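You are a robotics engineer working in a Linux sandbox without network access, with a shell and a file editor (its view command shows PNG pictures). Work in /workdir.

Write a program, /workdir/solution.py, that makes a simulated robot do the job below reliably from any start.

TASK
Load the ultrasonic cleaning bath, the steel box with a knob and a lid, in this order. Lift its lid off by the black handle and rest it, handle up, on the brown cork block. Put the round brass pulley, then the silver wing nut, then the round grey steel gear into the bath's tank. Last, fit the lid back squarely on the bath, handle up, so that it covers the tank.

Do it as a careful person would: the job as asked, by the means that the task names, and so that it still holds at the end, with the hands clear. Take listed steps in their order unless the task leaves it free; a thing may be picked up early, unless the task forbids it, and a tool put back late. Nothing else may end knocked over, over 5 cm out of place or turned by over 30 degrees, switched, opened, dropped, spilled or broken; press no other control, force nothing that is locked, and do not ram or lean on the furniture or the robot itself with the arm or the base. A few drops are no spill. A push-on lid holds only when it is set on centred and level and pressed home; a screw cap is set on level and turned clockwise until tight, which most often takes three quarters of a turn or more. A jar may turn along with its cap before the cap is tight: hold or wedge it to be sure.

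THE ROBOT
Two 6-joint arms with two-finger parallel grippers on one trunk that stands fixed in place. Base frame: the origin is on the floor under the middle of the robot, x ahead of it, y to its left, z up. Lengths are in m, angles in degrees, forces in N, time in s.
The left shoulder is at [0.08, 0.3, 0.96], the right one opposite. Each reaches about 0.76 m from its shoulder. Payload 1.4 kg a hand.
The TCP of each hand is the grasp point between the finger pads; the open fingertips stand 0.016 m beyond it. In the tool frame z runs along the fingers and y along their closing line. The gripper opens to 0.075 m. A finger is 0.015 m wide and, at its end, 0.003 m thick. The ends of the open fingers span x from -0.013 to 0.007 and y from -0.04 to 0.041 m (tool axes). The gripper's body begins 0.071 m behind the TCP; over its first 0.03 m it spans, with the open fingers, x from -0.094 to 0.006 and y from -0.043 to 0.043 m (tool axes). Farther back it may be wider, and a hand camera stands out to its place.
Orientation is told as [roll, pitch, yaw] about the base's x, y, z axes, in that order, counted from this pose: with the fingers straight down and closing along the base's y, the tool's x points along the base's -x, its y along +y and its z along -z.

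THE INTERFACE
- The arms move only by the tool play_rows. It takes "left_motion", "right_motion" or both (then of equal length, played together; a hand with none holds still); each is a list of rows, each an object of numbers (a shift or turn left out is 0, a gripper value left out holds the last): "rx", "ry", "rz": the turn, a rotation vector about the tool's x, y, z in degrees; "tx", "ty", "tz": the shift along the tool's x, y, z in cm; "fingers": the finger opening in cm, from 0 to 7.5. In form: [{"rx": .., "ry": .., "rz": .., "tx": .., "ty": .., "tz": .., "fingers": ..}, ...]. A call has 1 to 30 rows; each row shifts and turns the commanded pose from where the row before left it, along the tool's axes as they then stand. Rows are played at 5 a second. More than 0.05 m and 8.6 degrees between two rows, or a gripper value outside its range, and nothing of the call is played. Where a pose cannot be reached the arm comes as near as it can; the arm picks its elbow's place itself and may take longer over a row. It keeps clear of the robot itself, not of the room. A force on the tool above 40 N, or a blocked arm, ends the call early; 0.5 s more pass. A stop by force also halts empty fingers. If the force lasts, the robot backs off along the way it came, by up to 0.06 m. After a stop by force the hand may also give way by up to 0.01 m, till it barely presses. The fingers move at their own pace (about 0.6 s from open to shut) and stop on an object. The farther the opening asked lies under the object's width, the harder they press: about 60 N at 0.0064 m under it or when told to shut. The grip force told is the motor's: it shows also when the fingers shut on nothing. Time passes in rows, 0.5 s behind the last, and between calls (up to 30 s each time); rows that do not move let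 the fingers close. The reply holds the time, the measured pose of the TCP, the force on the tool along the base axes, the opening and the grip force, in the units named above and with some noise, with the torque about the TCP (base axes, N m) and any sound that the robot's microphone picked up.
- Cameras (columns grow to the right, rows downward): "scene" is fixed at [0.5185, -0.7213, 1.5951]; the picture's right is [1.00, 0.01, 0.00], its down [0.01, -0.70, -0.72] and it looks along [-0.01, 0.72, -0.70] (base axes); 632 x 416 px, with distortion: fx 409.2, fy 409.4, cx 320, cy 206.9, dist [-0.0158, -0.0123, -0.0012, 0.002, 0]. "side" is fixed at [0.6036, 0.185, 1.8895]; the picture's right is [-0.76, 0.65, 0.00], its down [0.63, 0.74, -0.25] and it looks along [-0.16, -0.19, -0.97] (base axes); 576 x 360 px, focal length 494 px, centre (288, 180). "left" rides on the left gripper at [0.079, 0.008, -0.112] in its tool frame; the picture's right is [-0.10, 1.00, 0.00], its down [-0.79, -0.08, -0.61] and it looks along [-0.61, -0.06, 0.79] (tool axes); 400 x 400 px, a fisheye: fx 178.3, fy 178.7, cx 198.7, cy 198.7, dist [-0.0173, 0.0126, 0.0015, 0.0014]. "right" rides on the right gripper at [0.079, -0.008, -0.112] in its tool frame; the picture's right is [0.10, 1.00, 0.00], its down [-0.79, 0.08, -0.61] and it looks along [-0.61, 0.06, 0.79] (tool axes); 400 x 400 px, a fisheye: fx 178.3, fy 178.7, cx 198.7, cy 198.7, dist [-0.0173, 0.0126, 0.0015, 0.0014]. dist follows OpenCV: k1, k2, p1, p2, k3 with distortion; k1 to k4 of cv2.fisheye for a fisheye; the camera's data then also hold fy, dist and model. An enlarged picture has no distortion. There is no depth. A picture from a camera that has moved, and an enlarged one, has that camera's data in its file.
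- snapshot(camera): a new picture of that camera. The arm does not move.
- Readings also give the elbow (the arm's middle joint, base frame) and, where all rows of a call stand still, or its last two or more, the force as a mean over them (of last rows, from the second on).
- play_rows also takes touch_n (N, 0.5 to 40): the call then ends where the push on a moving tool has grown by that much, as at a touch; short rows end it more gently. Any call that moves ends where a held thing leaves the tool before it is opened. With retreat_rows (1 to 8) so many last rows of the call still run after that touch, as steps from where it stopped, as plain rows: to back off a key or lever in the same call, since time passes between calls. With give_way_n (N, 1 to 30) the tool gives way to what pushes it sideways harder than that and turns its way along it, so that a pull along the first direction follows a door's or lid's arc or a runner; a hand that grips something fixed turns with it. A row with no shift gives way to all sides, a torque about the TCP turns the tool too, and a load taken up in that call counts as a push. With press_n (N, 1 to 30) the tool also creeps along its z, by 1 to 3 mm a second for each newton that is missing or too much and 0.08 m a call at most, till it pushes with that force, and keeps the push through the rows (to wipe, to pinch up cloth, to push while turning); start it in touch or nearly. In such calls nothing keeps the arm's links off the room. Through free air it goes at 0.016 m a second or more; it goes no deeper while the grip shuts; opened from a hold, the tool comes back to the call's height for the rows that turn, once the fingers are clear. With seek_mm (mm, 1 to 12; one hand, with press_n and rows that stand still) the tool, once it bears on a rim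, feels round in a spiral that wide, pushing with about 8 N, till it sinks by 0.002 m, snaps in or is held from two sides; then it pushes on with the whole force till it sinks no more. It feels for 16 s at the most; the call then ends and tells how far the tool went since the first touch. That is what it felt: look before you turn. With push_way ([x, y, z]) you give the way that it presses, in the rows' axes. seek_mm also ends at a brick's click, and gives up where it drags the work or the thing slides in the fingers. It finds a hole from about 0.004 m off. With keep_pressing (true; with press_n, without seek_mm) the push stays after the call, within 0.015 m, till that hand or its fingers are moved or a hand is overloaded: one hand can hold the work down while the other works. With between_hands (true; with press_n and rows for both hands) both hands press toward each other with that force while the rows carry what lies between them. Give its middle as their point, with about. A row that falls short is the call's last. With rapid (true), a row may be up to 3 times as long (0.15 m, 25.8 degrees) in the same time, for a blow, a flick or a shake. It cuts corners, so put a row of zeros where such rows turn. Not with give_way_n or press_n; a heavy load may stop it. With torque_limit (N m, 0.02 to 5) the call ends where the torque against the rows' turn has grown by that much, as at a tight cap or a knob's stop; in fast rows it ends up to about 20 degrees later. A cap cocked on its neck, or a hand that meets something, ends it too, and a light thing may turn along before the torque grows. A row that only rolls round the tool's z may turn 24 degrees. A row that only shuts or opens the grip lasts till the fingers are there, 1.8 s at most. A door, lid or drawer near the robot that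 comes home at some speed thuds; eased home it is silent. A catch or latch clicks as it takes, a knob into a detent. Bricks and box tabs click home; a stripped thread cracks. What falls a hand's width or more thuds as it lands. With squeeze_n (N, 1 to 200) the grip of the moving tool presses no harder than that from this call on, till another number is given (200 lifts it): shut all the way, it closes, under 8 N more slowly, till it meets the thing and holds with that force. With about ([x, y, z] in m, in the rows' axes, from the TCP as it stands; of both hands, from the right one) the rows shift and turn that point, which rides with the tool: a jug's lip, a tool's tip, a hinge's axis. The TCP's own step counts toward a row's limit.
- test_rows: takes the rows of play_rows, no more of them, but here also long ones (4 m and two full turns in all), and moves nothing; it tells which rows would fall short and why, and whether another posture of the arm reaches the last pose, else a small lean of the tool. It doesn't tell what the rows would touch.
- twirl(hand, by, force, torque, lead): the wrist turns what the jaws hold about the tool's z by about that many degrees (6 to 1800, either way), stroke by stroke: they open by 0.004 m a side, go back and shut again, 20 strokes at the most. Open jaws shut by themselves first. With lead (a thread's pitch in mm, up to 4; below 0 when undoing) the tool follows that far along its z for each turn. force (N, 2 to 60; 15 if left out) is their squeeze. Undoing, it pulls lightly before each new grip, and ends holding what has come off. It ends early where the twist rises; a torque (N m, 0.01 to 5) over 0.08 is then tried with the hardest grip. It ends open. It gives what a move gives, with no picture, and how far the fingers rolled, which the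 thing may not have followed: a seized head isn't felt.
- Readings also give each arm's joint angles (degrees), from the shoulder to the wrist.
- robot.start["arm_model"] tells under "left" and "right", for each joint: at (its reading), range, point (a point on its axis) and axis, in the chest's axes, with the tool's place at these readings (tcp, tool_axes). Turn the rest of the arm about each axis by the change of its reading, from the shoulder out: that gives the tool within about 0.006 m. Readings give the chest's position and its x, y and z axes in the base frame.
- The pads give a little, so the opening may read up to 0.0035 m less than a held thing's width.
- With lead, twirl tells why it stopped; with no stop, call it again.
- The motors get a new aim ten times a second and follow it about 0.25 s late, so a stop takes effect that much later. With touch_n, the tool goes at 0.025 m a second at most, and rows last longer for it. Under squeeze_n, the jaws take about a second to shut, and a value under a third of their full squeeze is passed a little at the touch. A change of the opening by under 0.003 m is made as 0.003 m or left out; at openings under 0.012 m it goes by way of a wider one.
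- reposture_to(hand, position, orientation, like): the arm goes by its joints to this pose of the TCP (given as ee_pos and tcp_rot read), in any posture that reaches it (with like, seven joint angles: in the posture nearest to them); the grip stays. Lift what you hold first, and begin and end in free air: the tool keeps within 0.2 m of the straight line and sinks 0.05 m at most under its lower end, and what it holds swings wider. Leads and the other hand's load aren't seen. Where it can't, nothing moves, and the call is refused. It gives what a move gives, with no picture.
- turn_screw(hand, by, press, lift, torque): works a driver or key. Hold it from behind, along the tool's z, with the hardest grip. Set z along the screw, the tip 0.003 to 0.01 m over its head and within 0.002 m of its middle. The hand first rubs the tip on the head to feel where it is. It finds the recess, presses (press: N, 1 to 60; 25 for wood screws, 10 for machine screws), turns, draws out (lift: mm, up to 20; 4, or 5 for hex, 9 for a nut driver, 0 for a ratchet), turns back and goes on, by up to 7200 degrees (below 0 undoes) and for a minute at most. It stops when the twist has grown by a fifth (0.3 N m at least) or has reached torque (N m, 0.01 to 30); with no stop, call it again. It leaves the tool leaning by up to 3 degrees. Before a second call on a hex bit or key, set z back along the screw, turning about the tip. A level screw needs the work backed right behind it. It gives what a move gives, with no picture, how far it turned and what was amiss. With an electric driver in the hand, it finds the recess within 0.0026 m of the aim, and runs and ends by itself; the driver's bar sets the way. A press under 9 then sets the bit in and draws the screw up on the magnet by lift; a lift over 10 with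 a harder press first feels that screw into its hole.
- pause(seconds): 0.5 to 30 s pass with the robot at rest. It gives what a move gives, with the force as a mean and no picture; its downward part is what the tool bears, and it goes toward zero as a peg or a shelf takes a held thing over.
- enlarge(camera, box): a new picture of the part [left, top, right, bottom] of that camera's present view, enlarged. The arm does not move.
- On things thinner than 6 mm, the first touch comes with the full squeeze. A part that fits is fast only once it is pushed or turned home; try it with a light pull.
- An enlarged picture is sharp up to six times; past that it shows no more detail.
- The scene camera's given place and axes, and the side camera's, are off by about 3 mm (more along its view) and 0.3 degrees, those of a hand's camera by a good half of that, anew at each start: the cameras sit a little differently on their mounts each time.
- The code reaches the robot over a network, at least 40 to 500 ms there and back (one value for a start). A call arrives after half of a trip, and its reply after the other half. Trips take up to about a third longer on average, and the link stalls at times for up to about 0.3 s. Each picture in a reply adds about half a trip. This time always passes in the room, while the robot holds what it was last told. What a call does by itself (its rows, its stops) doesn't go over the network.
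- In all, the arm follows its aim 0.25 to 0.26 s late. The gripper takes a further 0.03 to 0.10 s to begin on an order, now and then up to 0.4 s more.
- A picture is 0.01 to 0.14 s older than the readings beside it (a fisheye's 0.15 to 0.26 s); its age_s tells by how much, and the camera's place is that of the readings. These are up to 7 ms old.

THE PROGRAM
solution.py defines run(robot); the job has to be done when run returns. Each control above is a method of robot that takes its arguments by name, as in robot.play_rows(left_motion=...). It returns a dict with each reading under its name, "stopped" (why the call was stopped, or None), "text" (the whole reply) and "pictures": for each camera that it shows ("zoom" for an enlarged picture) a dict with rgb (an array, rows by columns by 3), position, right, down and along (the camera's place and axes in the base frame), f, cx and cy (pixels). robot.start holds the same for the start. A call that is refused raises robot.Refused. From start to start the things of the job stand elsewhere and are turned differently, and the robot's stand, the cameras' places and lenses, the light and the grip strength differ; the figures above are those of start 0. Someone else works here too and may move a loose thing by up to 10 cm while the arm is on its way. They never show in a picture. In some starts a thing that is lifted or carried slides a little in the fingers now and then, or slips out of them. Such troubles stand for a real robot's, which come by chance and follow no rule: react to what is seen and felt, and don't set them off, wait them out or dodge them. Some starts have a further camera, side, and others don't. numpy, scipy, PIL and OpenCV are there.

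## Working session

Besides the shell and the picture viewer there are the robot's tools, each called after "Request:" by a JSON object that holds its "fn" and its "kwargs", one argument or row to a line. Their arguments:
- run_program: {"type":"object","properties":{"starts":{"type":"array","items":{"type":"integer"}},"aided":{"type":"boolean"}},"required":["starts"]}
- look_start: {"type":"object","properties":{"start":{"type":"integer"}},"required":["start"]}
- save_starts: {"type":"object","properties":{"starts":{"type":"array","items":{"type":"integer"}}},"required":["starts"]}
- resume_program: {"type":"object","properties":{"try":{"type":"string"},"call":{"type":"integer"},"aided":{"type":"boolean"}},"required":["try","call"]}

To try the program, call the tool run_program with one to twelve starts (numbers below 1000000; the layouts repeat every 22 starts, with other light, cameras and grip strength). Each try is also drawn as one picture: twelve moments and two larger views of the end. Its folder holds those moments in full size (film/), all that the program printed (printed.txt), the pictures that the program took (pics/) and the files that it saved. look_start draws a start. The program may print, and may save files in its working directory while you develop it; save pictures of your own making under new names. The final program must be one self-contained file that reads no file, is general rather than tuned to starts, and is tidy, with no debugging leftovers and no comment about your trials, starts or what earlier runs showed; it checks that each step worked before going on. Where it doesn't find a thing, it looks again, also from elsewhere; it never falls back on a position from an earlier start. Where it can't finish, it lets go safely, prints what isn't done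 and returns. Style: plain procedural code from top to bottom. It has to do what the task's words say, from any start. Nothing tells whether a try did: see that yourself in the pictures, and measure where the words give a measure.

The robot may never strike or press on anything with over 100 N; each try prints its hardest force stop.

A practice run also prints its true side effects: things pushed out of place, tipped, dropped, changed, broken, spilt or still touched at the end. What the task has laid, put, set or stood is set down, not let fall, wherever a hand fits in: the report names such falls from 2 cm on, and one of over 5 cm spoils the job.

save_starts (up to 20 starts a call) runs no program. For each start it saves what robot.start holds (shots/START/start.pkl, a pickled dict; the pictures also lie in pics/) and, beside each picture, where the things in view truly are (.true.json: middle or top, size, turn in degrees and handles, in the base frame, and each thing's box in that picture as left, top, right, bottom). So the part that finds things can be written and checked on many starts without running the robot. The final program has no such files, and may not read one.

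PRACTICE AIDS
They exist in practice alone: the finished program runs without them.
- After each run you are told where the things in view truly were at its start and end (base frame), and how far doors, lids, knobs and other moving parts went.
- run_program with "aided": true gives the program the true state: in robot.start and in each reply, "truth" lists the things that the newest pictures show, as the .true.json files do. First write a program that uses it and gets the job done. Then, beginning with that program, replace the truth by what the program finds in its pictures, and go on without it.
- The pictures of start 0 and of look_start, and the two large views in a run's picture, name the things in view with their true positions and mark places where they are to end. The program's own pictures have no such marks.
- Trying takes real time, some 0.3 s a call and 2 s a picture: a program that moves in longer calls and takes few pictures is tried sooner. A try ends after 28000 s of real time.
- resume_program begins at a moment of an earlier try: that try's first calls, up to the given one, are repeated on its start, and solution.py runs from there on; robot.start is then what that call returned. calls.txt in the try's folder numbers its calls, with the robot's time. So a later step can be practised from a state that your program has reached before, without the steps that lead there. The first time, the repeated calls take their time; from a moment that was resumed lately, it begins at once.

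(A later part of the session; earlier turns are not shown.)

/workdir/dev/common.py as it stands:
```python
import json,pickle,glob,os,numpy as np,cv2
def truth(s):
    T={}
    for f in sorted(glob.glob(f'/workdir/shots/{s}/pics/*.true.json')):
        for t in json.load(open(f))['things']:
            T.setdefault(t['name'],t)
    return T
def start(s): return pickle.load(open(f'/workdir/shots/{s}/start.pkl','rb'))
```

View /workdir/dev/m_scene0.jpg

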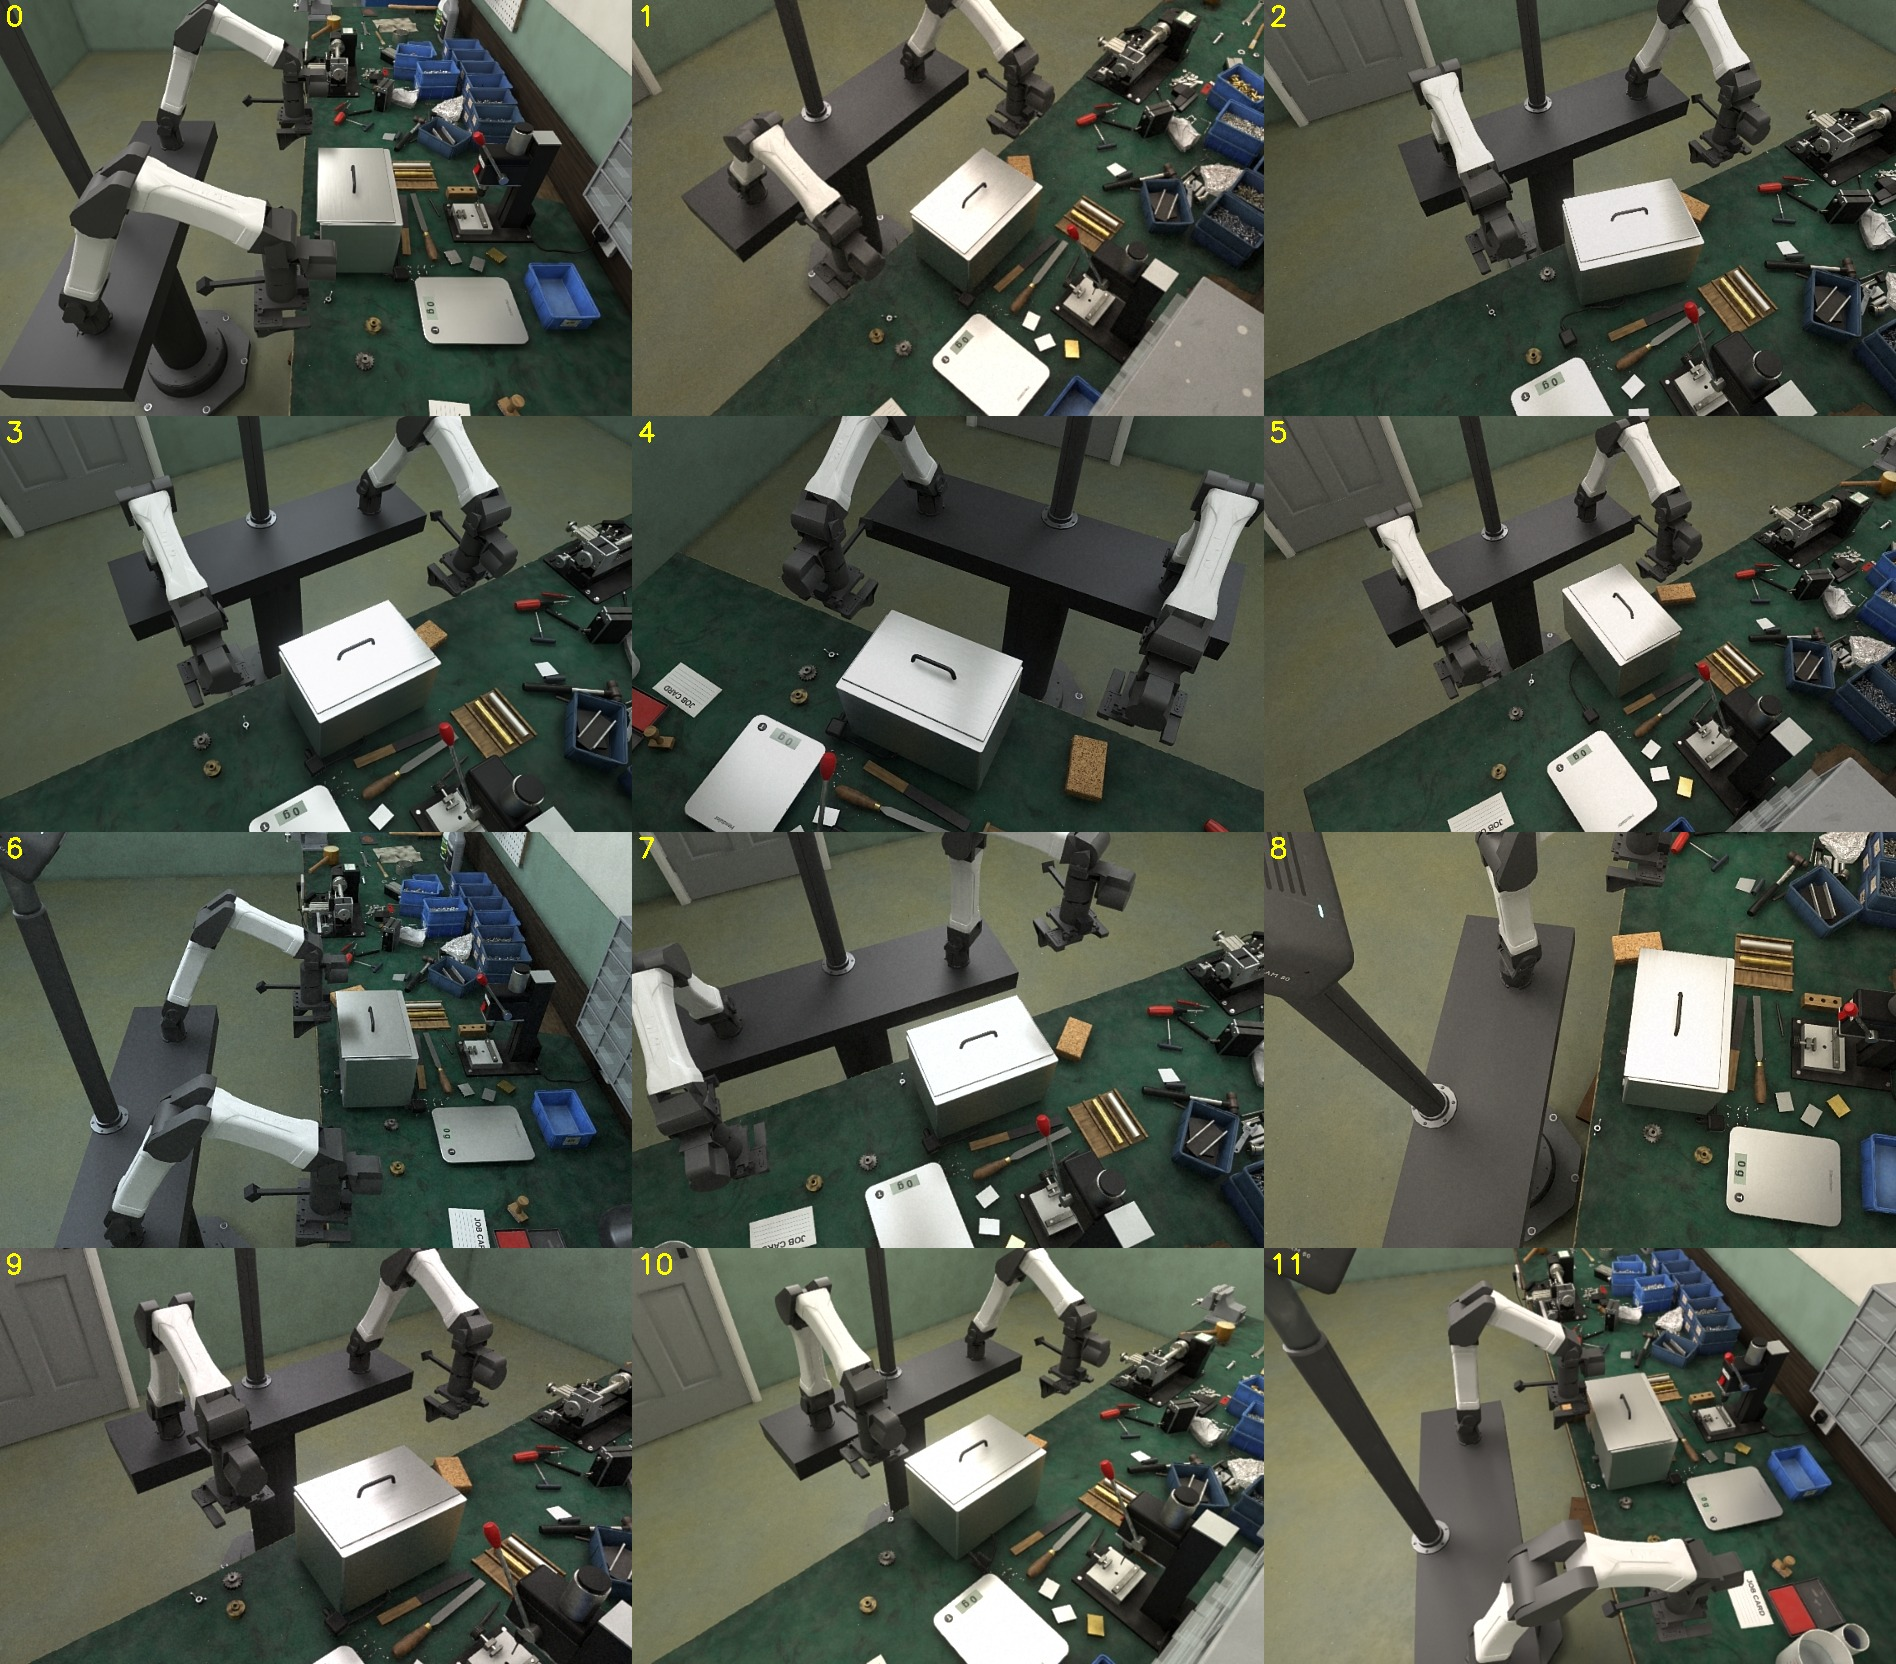

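View /workdir/dev/m_scene1.jpg

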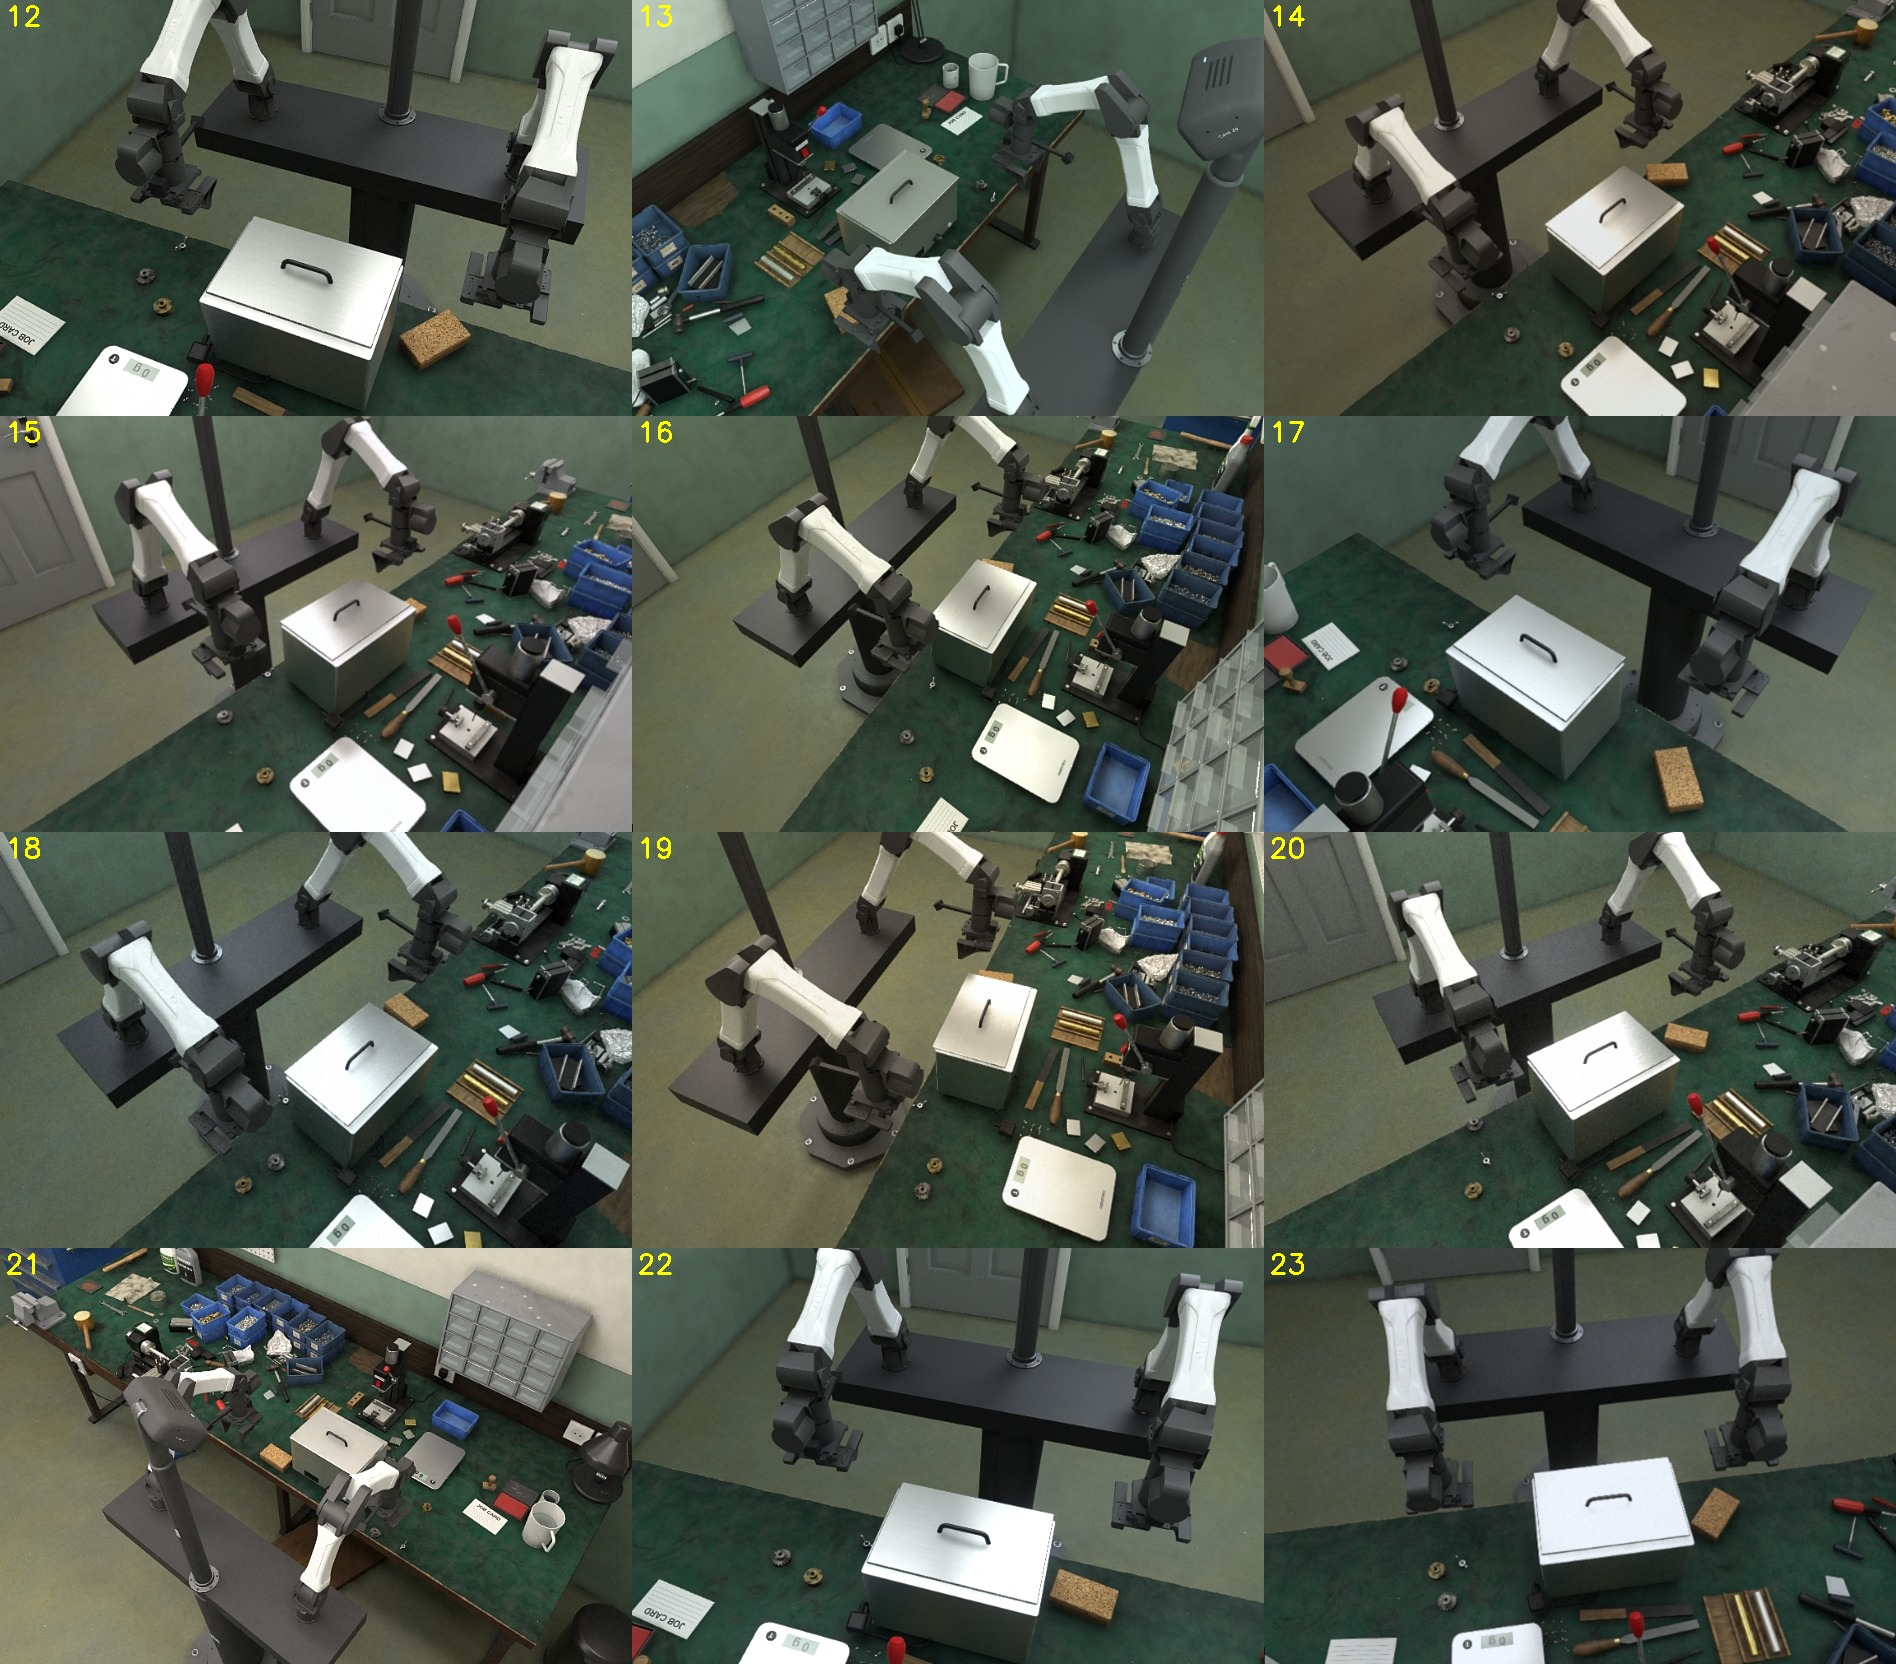

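View /workdir/dev/m_side0.jpg

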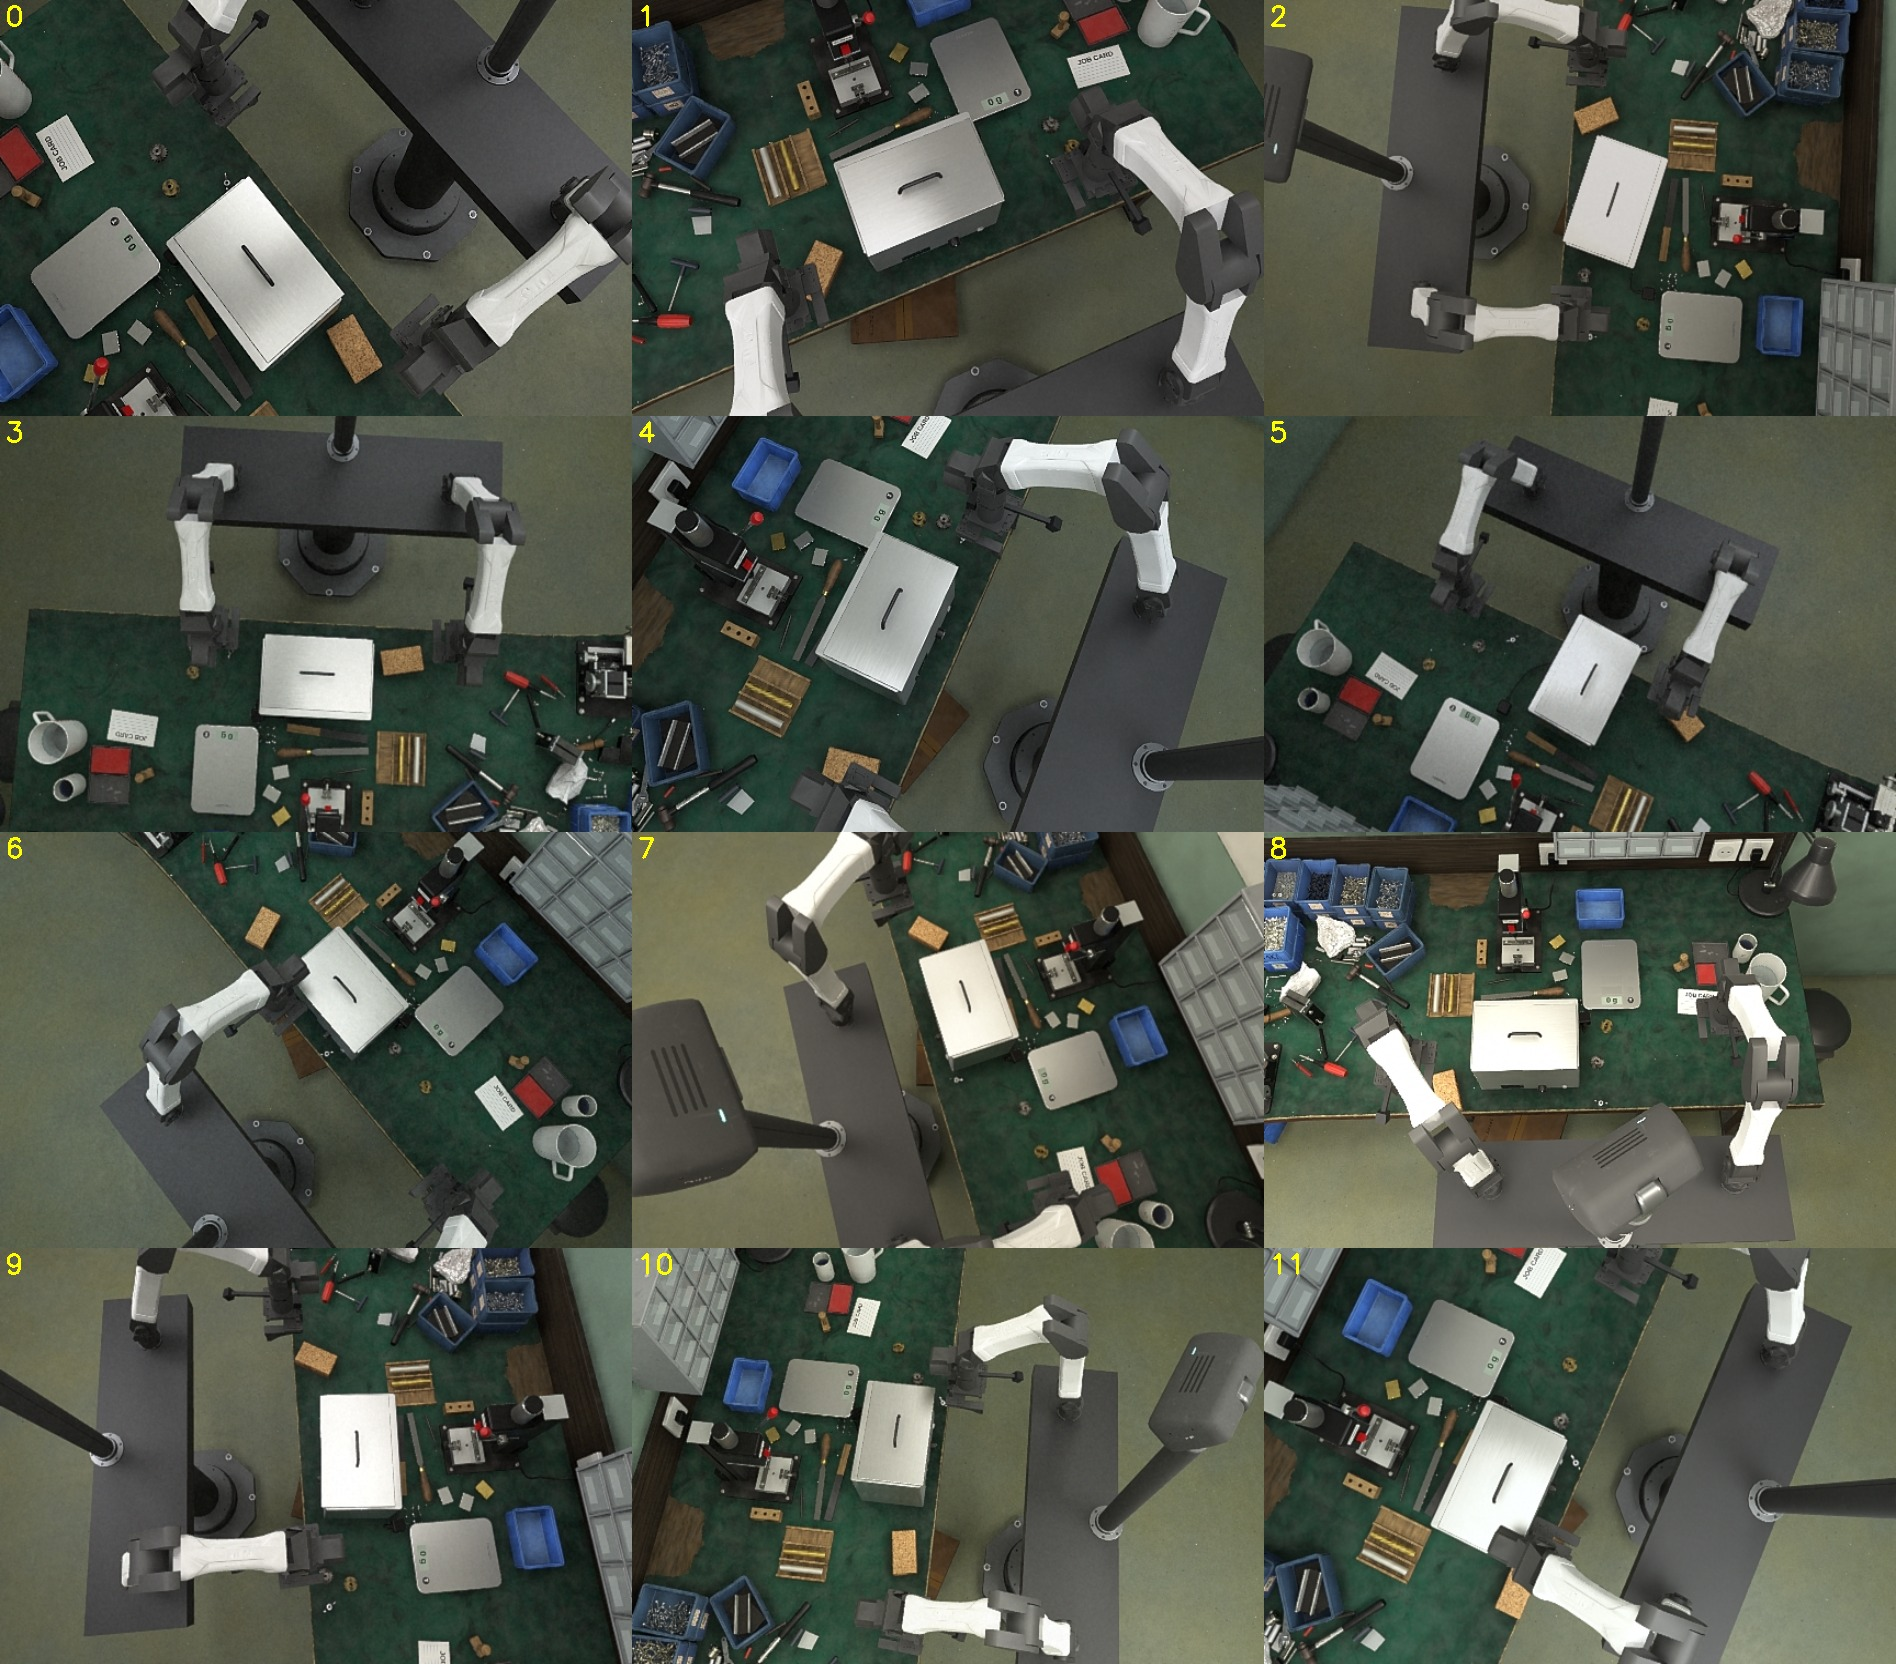

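```bash
cd /workdir; python3 - <<'E'
import sys; sys.path.insert(0,'dev')
from common import *
for s in range(22):
    d=start(s); T=truth(s)
    print(s,'L',d['left_ee_pos'],d['left_tcp_rot'],'R',d['right_ee_pos'],d['right_tcp_rot'],'side',d['pictures']['side']['position'],d['pictures']['side']['f'])
names=set()
for s in range(60): names|=set(truth(s))
print(names)
E
```

```text
0 L [0.3971, 0.2998, 0.885] [0.5, 0.0, -0.6] R [0.398, -0.2973, 0.8842] [0.3, -0.2, 0.4] side [0.6036 0.185  1.8895] 494.5
1 L [0.397, 0.3029, 0.8847] [0.4, 0.0, 0.0] R [0.3999, -0.3003, 0.8846] [0.4, -0.6, -0.1] side [0.22   0.081  1.8957] 494.5
2 L [0.3964, 0.298, 0.8868] [-0.4, 0.1, -0.6] R [0.3971, -0.3029, 0.8844] [-0.4, 0.0, 0.1] side [ 0.4543 -0.1477  2.2831] 494.5
3 L [0.3982, 0.3029, 0.8848] [0.3, -0.3, 0.0] R [0.3984, -0.3003, 0.8842] [0.3, -0.3, 0.0] side [ 0.5477 -0.0427  2.2798] 494.5
4 L [0.3968, 0.3002, 0.8854] [0.3, 0.0, -0.4] R [0.398, -0.3011, 0.8846] [0.3, -0.2, 0.0] side [0.3156 0.198  1.8865] 455.0
5 L [0.3959, 0.3012, 0.8863] [0.3, 0.3, -0.3] R [0.3974, -0.3012, 0.8846] [0.4, -0.1, -0.1] side [0.7831 0.1906 2.2941] 494.5
6 L [0.3978, 0.2995, 0.886] [0.3, -0.2, -0.6] R [0.3985, -0.3002, 0.8845] [0.4, -0.4, 0.1] side [0.3402 0.0365 1.977 ] 379.0
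7 L [0.2354, 0.4603, 1.0336] [-0.4, 0.5, 0.2] R [0.3964, -0.3006, 0.8842] [0.4, 0.1, 0.1] side [ 0.2361 -0.1263  1.9384] 369.0
8 L [0.2366, 0.4632, 1.0348] [0.6, 0.1, 0.2] R [0.3946, -0.3004, 0.8845] [-0.4, 0.6, 0.4] side [-0.1214  0.082   2.2301] 494.5
9 L [0.3973, 0.3008, 0.8858] [-0.3, -0.1, -0.1] R [0.398, -0.3029, 0.8845] [-0.5, -0.2, 0.0] side [ 0.4761 -0.3341  1.8938] 373.2
10 L [0.3974, 0.3015, 0.8855] [0.3, -0.1, -0.3] R [0.3062, -0.2986, 0.8844] [0.1, -0.2, 0.6] side [0.3261 0.3942 2.2453] 494.5
11 L [0.3072, 0.3032, 0.8847] [0.6, -0.5, 0.0] R [0.3966, -0.3005, 0.8843] [0.3, 0.1, 0.1] side [0.3304 0.1765 1.9327] 435.8
12 L [0.3965, 0.3009, 0.8878] [-0.4, 0.1, 0.0] R [0.3951, -0.2975, 0.8859] [0.4, 0.5, 0.5] side [0.2376 0.0548 1.9007] 481.1
13 L [0.3963, 0.299, 0.886] [-0.5, 0.1, -0.2] R [0.3941, -0.3003, 0.8847] [0.4, 0.7, 0.1] side [ 0.2737 -0.0129  1.9343] 491.6
14 L [0.3966, 0.2993, 0.8857] [0.4, 0.1, -0.6] R [0.399, -0.2976, 0.8849] [0.3, -0.5, 0.5] side [0.4795 0.3861 1.871 ] 401.9
15 L [0.3941, 0.2998, 0.8885] [0.4, 0.7, -0.5] R [0.3958, -0.2977, 0.884] [0.3, 0.3, 0.5] side [ 0.2701 -0.3038  2.291 ] 494.5
16 L [0.3972, 0.2979, 0.886] [-0.3, 0.0, -0.6] R [0.3981, -0.3002, 0.8853] [-0.3, -0.3, 0.5] side [ 0.3849 -0.0208  2.0017] 435.8
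17 L [0.3946, 0.2995, 0.8891] [0.4, 0.5, -0.7] R [0.3982, -0.2982, 0.8844] [0.3, -0.2, 0.4] side [ 0.577  -0.2792  1.9142] 377.7
18 L [0.3983, 0.2999, 0.8856] [0.4, -0.4, -0.5] R [0.3981, -0.2975, 0.8841] [0.4, -0.2, 0.5] side [0.1616 0.1931 1.8545] 493.5
19 L [0.3983, 0.2989, 0.8859] [-0.4, -0.4, -0.2] R [0.3973, -0.2995, 0.8848] [0.4, -0.1, 0.2] side [ 0.4133 -0.1151  1.9551] 392.9
20 L [0.3975, 0.2987, 0.8867] [0.1, -0.2, -0.6] R [0.3965, -0.3029, 0.8855] [-0.4, 0.0, 0.0] side [ 0.3653 -0.3787  1.9011] 413.6
21 L [0.3964, 0.2998, 0.8847] [0.4, 0.1, -0.5] R [0.3943, -0.301, 0.8843] [0.1, 0.7, 0.1] side [ 0.3251 -0.2598  2.2885] 494.5
{'ultrasonic bath', 'ultrasonic bath power button', 'sanding block', 'bath lid', 'ultrasonic bath timer knob', 'aluminium bar', 'small screwdriver', 'ink pad', 'bath cord', 'tailstock handwheel', 'measuring jug', 'job card', 'inspection stamp', 'brass pulley', 'digital scale tare button', 'brass bar', 'steel gear', 'feed handwheel', 'hand file', 't-handle key', 'bath plug', 'spacer tube', 'soap cup', 'large screwdriver', 'emery stick', 'digital scale', 'sheet offcut', 'black lever', 'wing nut'}
```

```bash
cd /workdir; cat > solution.py <<'E'
import numpy as np, time, pickle
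def run(robot):
    def show(r,tag):
        print(tag, r['time_s'], r['left_ee_pos'], r['left_tcp_rot'], r['left_contact_force'], r['stopped'], list(r.get('pictures',{})), list(r))
    print([a for a in dir(robot) if not a.startswith('__')])
    for i in range(3):
        r=robot.play_rows(left_motion=[{}]*2); show(r,'zero')
    print(r['text'])
    r=robot.play_rows(left_motion=[{'tz':-2}]*8); show(r,'up16')
    for i in range(2):
        r=robot.play_rows(left_motion=[{}]*2); show(r,'zero')
    r=robot.play_rows(left_motion=[{'tz':2}]*2); show(r,'down4')
    r=robot.play_rows(left_motion=[{'tz':0.1}]); show(r,'down.1')
    r=robot.play_rows(left_motion=[{'tz':0.1}]); show(r,'down.1')
    r=robot.play_rows(left_motion=[{'tz':0.1}]); show(r,'down.1')
    r=robot.play_rows(left_motion=[{'tz':-0.3}]); show(r,'up.3')
    r=robot.test_rows(left_motion=[{'tx':-30},{'tx':-10}]); print(r)
    for cam,box in (('scene',[190,200,350,350]),('scene',[300,130,420,290]),('scene',[310,280,400,380]),('side',[120,110,230,190]),('side',[140,140,340,340]),('right',[100,150,300,350]),('right',[0,0,400,400]),('scene',[0,0,316,208])):
        r=robot.enlarge(camera=cam,box=box)
        print(r['text']); print({k:(v.shape if k=='rgb' else v) for k,v in r['pictures']['zoom'].items()})
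    r=robot.snapshot(camera='left'); print(r['text'], list(r))
    r=robot.pause(seconds=0.5); show(r,'pause')
E
```

```text
(no output)
```

Request:
{"fn": "run_program", "kwargs": {
  "starts": [0],
  "aided": true
}}

```text
start 0: the program ran to its end; ended at 16 s after 22 calls; force stops 0; side effects: none; picture: runs/004_start0/film.png
truly, at the start (base frame, m): bath lid middle [0.59, 0.01, 0.976], turned -90.0 degrees; sanding block middle [0.541, 0.22, 0.795], turned -99.0 degrees; brass pulley middle [0.63, -0.264, 0.79], turned 68.0 degrees; wing nut middle [0.533, -0.197, 0.79], turned -122.0 degrees; steel gear middle [0.606, -0.343, 0.789], turned -12.0 degrees; ultrasonic bath middle [0.602, 0.01, 0.87], turned -90.0 degrees; ultrasonic bath power button middle [0.512, -0.085, 0.806], slid to -0.0 (shut 0.0, open 0.002); ultrasonic bath timer knob middle [0.506, -0.024, 0.812], turned to 0.0 degrees (shut 0.0, open 270.0); large screwdriver middle [0.594, 0.593, 0.792], turned -112.0 degrees; bath plug middle [0.702, -0.144, 0.8], turned -85.0 degrees; t-handle key middle [0.645, 0.535, 0.784], turned -35.0 degrees; digital scale tare button middle [0.759, -0.28, 0.799], slid to -0.0 (shut 0.0, open 0.002); bath cord middle [0.696, -0.095, 0.794]; sheet offcut middle [0.746, 0.455, 0.781], turned -90.0 degrees; small screwdriver middle [0.589, 0.656, 0.786], turned -128.0 degrees; aluminium bar middle [0.795, 0.289, 0.791], turned 87.0 degrees
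truly, at the end (base frame, m): bath lid middle [0.59, 0.01, 0.976], turned -90.0 degrees; sanding block middle [0.541, 0.22, 0.795], turned -99.0 degrees; brass pulley middle [0.63, -0.264, 0.79], turned 68.0 degrees; wing nut middle [0.533, -0.197, 0.79], turned -122.0 degrees; steel gear middle [0.606, -0.343, 0.789], turned -12.0 degrees; ultrasonic bath middle [0.602, 0.01, 0.87], turned -90.0 degrees; ultrasonic bath power button middle [0.512, -0.085, 0.806], slid to -0.0 (shut 0.0, open 0.002); ultrasonic bath timer knob middle [0.506, -0.024, 0.812], turned to 0.0 degrees (shut 0.0, open 270.0); bath plug middle [0.702, -0.144, 0.8], turned -85.0 degrees; large screwdriver middle [0.594, 0.593, 0.792], turned -112.0 degrees; digital scale tare button middle [0.759, -0.28, 0.799], slid to -0.0 (shut 0.0, open 0.002); bath cord middle [0.696, -0.095, 0.794]; t-handle key middle [0.645, 0.535, 0.784], turned -35.0 degrees; job card middle [0.755, -0.485, 0.781], turned -96.0 degrees; sheet offcut middle [0.746, 0.455, 0.781], turned -90.0 degrees; small screwdriver middle [0.589, 0.656, 0.786], turned -128.0 degrees
truly, parts that move: ultrasonic bath power button slides from 0 (shut) to 2 (open) mm: -0 at the start, -0 to -0 on the way, -0 at the end; ultrasonic bath timer knob turns from 0 (shut) to 270 (open) degrees: 0 at the start, 0 to 0 on the way, 0 at the end; digital scale tare button slides from 0 (shut) to 2 (open) mm: -0 at the start, -0 to -0 on the way, -0 at the end
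, -0.7151]), 'along': array([-0.0052,  0.7151, -0.699 ]), 'f': 1060.7, 'cx': 212.2, 'cy': 199.1, 'age_s': 0.115, 'rgb': (415, 632, 3)}
4.12 times; it has an f, cx and cy of its own
{'position': array([ 0.5185, -0.7213,  1.5951]), 'right': array([1.    , 0.0072, 0.    ]), 'down': array([ 0.005 , -0.699 , -0.7151]), 'along': array([-0.0052,  0.7151, -0.699 ]), 'f': 1686.1, 'cx': 171.8, 'cy': -301.5, 'age_s': 0.095, 'rgb': (415, 632, 3)}
4.50 times; it has an f, cx and cy of its own
{'position': array([0.6036, 0.185 , 1.8895]), 'right': array([-0.7624,  0.6471,  0.    ]), 'down': array([ 0.6268,  0.7385, -0.2483]), 'along': array([-0.1607, -0.1893, -0.9687]), 'f': 2225.5, 'cx': 796.5, 'cy': 315.0, 'age_s': 0.094, 'rgb': (360, 576, 3)}
1.80 times; it has an f, cx and cy of its own
{'position': array([0.6036, 0.185 , 1.8895]), 'right': array([-0.7624,  0.6471,  0.    ]), 'down': array([ 0.6268,  0.7385, -0.2483]), 'along': array([-0.1607, -0.1893, -0.9687]), 'f': 890.2, 'cx': 374.4, 'cy': 72.0, 'age_s': 0.107, 'rgb': (360, 576, 3)}
1.26 times; it has an f, cx and cy of its own
{'position': array([ 0.3187, -0.3072,  0.9968]), 'right': array([-0.1069,  0.9943,  0.0049]), 'down': array([0.7831, 0.0812, 0.6165]), 'along': array([ 0.6126,  0.0697, -0.7873]), 'f': 224.1, 'cx': 196.2, 'cy': 83.8, 'age_s': 0.226, 'rgb': (400, 400, 3)}
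0.52 times; it has an f, cx and cy of its own
{'position': array([ 0.3187, -0.3072,  0.9968]), 'right': array([-0.1069,  0.9943,  0.0049]), 'down': array([0.7832, 0.0812, 0.6165]), 'along': array([ 0.6126,  0.0697, -0.7873]), 'f': 93.2, 'cx': 199.8, 'cy': 199.8, 'age_s': 0.206, 'rgb': (400, 400, 3)}
1.94 times; it has an f, cx and cy of its own
{'position': array([ 0.5185, -0.7213,  1.5951]), 'right': array([1.    , 0.0072, 0.    ]), 'down': array([ 0.005 , -0.699 , -0.7151]), 'along': array([-0.0052,  0.7151, -0.699 ]), 'f': 794.4, 'cx': 639.7, 'cy': 411.8, 'age_s': 0.105, 'rgb': (415, 632, 3)}
taken ['stopped', 'text', 'taken', 'truth', 'pictures']
pause 15.9 [0.397, 0.2999, 0.9658] [0.5, 0.3, -0.6] [2.3, 0.5, -0.5] None [] ['stopped', 'text', 'time_s', 'left_ee_pos', 'left_tcp_rot', 'left_contact_force', 'left_mean force', 'left_moment', 'left_gripper_width', 'left_grasp_force', 'left_joint angles', 'left_elbow', 'right_ee_pos', 'right_tcp_rot', 'right_contact_force', 'right_mean force', 'right_moment', 'right_gripper_width', 'right_grasp_force', 'right_joint angles', 'right_elbow', 'chest position', 'chest axes', 'truth', 'pictures']
```

```bash
cd /workdir/runs/004_start0; ls . pics film; cut -c1-330 printed.txt | head -70; cat calls.txt
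```

```text
.:
calls.txt
film
film.png
pics
printed.txt
solution.py

film:
00_0s.png
01_0s.png
02_5s.png
03_5s.png
04_5s.png
05_10s.png
06_10s.png
07_16s.png
08_16s.png
09_16s.png
10_16s.png
11_16s.png

pics:
000_left.json
000_left.png
000_right.json
000_right.png
000_scene.json
000_scene.png
000_side.json
000_side.png
015_zoom.json
015_zoom.png
016_zoom.json
016_zoom.png
017_zoom.json
017_zoom.png
018_zoom.json
018_zoom.png
019_zoom.json
019_zoom.png
020_zoom.json
020_zoom.png
021_zoom.json
021_zoom.png
022_zoom.json
022_zoom.png
023_left.json
023_left.png
['Refused', '_answer', '_n', 'start']
zero 1.0 [0.3971, 0.2996, 0.885] [0.5, 0.0, -0.6] [0.1, -0.6, 0.0] None [] ['stopped', 'text', 'time_s', 'left_ee_pos', 'left_tcp_rot', 'left_contact_force', 'left_mean force', 'left_moment', 'left_gripper_width', 'left_grasp_force', 'left_joint angles', 'left_elbow', 'right_ee_pos', 'right_tcp_rot', 'right_contact_force', 'righ
zero 2.1 [0.3971, 0.2996, 0.885] [0.5, 0.0, -0.6] [-0.6, -0.8, -0.5] None [] ['stopped', 'text', 'time_s', 'left_ee_pos', 'left_tcp_rot', 'left_contact_force', 'left_mean force', 'left_moment', 'left_gripper_width', 'left_grasp_force', 'left_joint angles', 'left_elbow', 'right_ee_pos', 'right_tcp_rot', 'right_contact_force', 'ri
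zero 3.2 [0.3971, 0.2996, 0.885] [0.5, 0.0, -0.6] [0.2, -1.0, 0.3] None [] ['stopped', 'text', 'time_s', 'left_ee_pos', 'left_tcp_rot', 'left_contact_force', 'left_mean force', 'left_moment', 'left_gripper_width', 'left_grasp_force', 'left_joint angles', 'left_elbow', 'right_ee_pos', 'right_tcp_rot', 'right_contact_force', 'righ
time_s: 3.2
left_ee_pos: [0.3971, 0.2996, 0.885]
left_tcp_rot: [0.5, 0.0, -0.6]
left_contact_force: [0.2, -1.0, 0.3]
left_mean force: [0.32, -0.03, 0.17]
left_moment: [-0.01, 0.02, -0.01]
left_gripper_width: 0.075
left_grasp_force: 0.1
left_joint angles: [0.3, 26.7, 0.0, 93.3, 60.0, 90.5, -0.3]
left_elbow: [0.1989, 0.299, 1.1961]
right_ee_pos: [0.3981, -0.2971, 0.8842]
right_tcp_rot: [0.3, -0.2, 0.5]
right_contact_force: [1.0, 0.6, -0.7]
right_mean force: [0.31, 0.06, -0.16]
right_moment: [0.0, 0.04, -0.01]
right_gripper_width: 0.075
right_grasp_force: 0.0
right_joint angles: [0.4, 26.8, 0.0, 93.3, 59.7, 89.7, -0.1]
right_elbow: [0.1991, -0.2991, 1.1961]
left joints allow a turn about the tool's z of: [120.0, -120.0]
chest position: [-0.0001, 0.0002, 0.9599]
chest axes: [[1.0, 0.0, 0.0], [0.0, 1.0, 0.0], [0.0, 0.0, 1.0]]
up16 5.3 [0.3955, 0.2989, 1.0081] [0.5, 0.1, -0.7] [-3.8, 0.0, -1.9] None [] ['stopped', 'text', 'time_s', 'left_ee_pos', 'left_tcp_rot', 'left_contact_force', 'left_moment', 'left_gripper_width', 'left_grasp_force', 'left_joint angles', 'left_elbow', 'left hand out of reach, approached as far as the arm can', 'right_ee_pos', 'r
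zero 6.4 [0.3956, 0.2989, 1.0082] [0.5, 0.0, -0.7] [-2.7, 0.0, -2.2] None [] ['stopped', 'text', 'time_s', 'left_ee_pos', 'left_tcp_rot', 'left_contact_force', 'left_mean force', 'left_moment', 'left_gripper_width', 'left_grasp_force', 'left_joint angles', 'left_elbow', 'right_ee_pos', 'right_tcp_rot', 'right_contact_force', 'ri
zero 7.5 [0.3956, 0.2988, 1.0082] [0.5, 0.0, -0.7] [-2.7, -0.3, -2.8] None [] ['stopped', 'text', 'time_s', 'left_ee_pos', 'left_tcp_rot', 'left_contact_force', 'left_mean force', 'left_moment', 'left_gripper_width', 'left_grasp_force', 'left_joint angles', 'left_elbow', 'right_ee_pos', 'right_tcp_rot', 'right_contact_force', 'r
down4 8.6 [0.3978, 0.2993, 0.9666] [0.5, 0.5, -0.6] [1.0, -0.2, 0.5] None [] ['stopped', 'text', 'time_s', 'left_ee_pos', 'left_tcp_rot', 'left_contact_force', 'left_moment', 'left_gripper_width', 'left_grasp_force', 'left_joint angles', 'left_elbow', 'right_ee_pos', 'right_tcp_rot', 'right_contact_force', 'right_moment', 'right
down.1 9.4 [0.3968, 0.2994, 0.9662] [0.5, 0.5, -0.6] [4.7, -0.1, 2.0] None [] ['stopped', 'text', 'time_s', 'left_ee_pos', 'left_tcp_rot', 'left_contact_force', 'left_moment', 'left_gripper_width', 'left_grasp_force', 'left_joint angles', 'left_elbow', 'right_ee_pos', 'right_tcp_rot', 'right_contact_force', 'right_moment', 'righ
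down.1 10.3 [0.3972, 0.2993, 0.9658] [0.5, 0.4, -0.7] [4.5, 0.2, 1.4] None [] ['stopped', 'text', 'time_s', 'left_ee_pos', 'left_tcp_rot', 'left_contact_force', 'left_moment', 'left_gripper_width', 'left_grasp_force', 'left_joint angles', 'left_elbow', 'right_ee_pos', 'right_tcp_rot', 'right_contact_force', 'right_moment', 'righ
down.1 11.2 [0.3975, 0.2994, 0.965] [0.5, 0.3, -0.6] [4.9, 0.5, 1.7] None [] ['stopped', 'text', 'time_s', 'left_ee_pos', 'left_tcp_rot', 'left_contact_force', 'left_moment', 'left_gripper_width', 'left_grasp_force', 'left_joint angles', 'left_elbow', 'right_ee_pos', 'right_tcp_rot', 'right_contact_force', 'right_moment', 'right
up.3 12.1 [0.3969, 0.2999, 0.9657] [0.5, 0.3, -0.6] [2.0, -1.1, 0.1] None [] ['stopped', 'text', 'time_s', 'left_ee_pos', 'left_tcp_rot', 'left_contact_force', 'left_moment', 'left_gripper_width', 'left_grasp_force', 'left_joint angles', 'left_elbow', 'right_ee_pos', 'right_tcp_rot', 'right_contact_force', 'right_moment', 'right
{'stopped': None, 'text': 'left hand would fall short: row 1, 2 (row 1: joint 4 at its end (1 is at the shoulder); short by 0.237 m and 0.0 degrees; no clear posture reaches the last pose from here)', 'left hand would fall short': 'row 1, 2 (row 1: joint 4 at its end (1 is at the shoulder); short by 0.237 m and 0.0 degrees; no c
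2.75 times; it has an f, cx and cy of its own
{'position': array([ 0.5185, -0.7213,  1.5951]), 'right': array([1.    , 0.0072, 0.    ]), 'down': array([ 0.005 , -0.699 , -0.7151]), 'along': array([-0.0052,  0.7151, -0.699 ]), 'f': 1125.0, 'cx': 454.8, 'cy': 18.8, 'age_s': 0.102, 'rgb': (415, 632, 3)}
2.59 times; it has an f, cx and cy of its own
{'position': array([ 0.5185, -0.7213,  1.5951]), 'right': array([1.    , 0.0072, 0.    ]), 'down': array([ 0.005 , -0.699 , -0.7151]), 'along': array([-0.0052,  0.7151, -0.699 ]), 'f': 1060.7, 'cx': 212.2, 'cy': 199.1, 'age_s': 0.115, 'rgb': (415, 632, 3)}
4.12 times; it has an f, cx and cy of its own
{'position': array([ 0.5185, -0.7213,  1.5951]), 'right': array([1.    , 0.0072, 0.    ]), 'down': array([ 0.005 , -0.699 , -0.7151]), 'along': array([-0.0052,  0.7151, -0.699 ]), 'f': 1686.1, 'cx': 171.8, 'cy': -301.5, 'age_s': 0.095, 'rgb': (415, 632, 3)}
4.50 times; it has an f, cx and cy of its own
{'position': array([0.6036, 0.185 , 1.8895]), 'right': array([-0.7624,  0.6471,  0.    ]), 'down': array([ 0.6268,  0.7385, -0.2483]), 'along': array([-0.1607, -0.1893, -0.9687]), 'f': 2225.5, 'cx': 796.5, 'cy': 315.0, 'age_s': 0.094, 'rgb': (360, 576, 3)}
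1.80 times; it has an f, cx and cy of its own
{'position': array([0.6036, 0.185 , 1.8895]), 'right': array([-0.7624,  0.6471,  0.    ]), 'down': array([ 0.6268,  0.7385, -0.2483]), 'along': array([-0.1607, -0.1893, -0.9687]), 'f': 890.2, 'cx': 374.4, 'cy': 72.0, 'age_s': 0.107, 'rgb': (360, 576, 3)}
1.26 times; it has an f, cx and cy of its own
{'position': array([ 0.3187, -0.3072,  0.9968]), 'right': array([-0.1069,  0.9943,  0.0049]), 'down': array([0.7831, 0.0812, 0.6165]), 'along': array([ 0.6126,  0.0697, -0.7873]), 'f': 224.1, 'cx': 196.2, 'cy': 83.8, 'age_s': 0.226, 'rgb': (400, 400, 3)}
0.52 times; it has an f, cx and cy of its own
{'position': array([ 0.3187, -0.3072,  0.9968]), 'right': array([-0.1069,  0.9943,  0.0049]), 'down': array([0.7832, 0.0812, 0.6165]), 'along': array([ 0.6126,  0.0697, -0.7873]), 'f': 93.2, 'cx': 199.8, 'cy': 199.8, 'age_s': 0.206, 'rgb': (400, 400, 3)}
1.94 times; it has an f, cx and cy of its own
{'position': array([ 0.5185, -0.7213,  1.5951]), 'right': array([1.    , 0.0072, 0.    ]), 'down': array([ 0.005 , -0.699 , -0.7151]), 'along': array([-0.0052,  0.7151, -0.699 ]), 'f': 794.4, 'cx': 639.7, 'cy': 411.8, 'age_s': 0.105, 'rgb': (415, 632, 3)}
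taken ['stopped', 'text', 'taken', 'truth', 'pictures']
pause 15.9 [0.397, 0.2999, 0.9658] [0.5, 0.3, -0.6] [2.3, 0.5, -0.5] None [] ['stopped', 'text', 'time_s', 'left_ee_pos', 'left_tcp_rot', 'left_contact_force', 'left_mean force', 'left_moment', 'left_gripper_width', 'left_grasp_force', 'left_joint angles', 'left_elbow', 'right_ee_pos', 'right_tcp_rot', 'right_contact_force', 'ri
1 1.0 s play_rows
2 2.1 s play_rows
3 3.2 s play_rows
4 5.3 s play_rows
5 6.4 s play_rows
6 7.5 s play_rows
7 8.6 s play_rows
8 9.4 s play_rows
9 10.3 s play_rows
10 11.2 s play_rows
11 12.1 s play_rows
12 12.2 s test_rows
13 12.4 s enlarge
14 12.7 s enlarge
15 13.0 s enlarge
16 13.3 s enlarge
17 13.6 s enlarge
18 13.8 s enlarge
19 14.1 s enlarge
20 14.4 s enlarge
21 14.7 s snapshot
22 15.9 s pause
```

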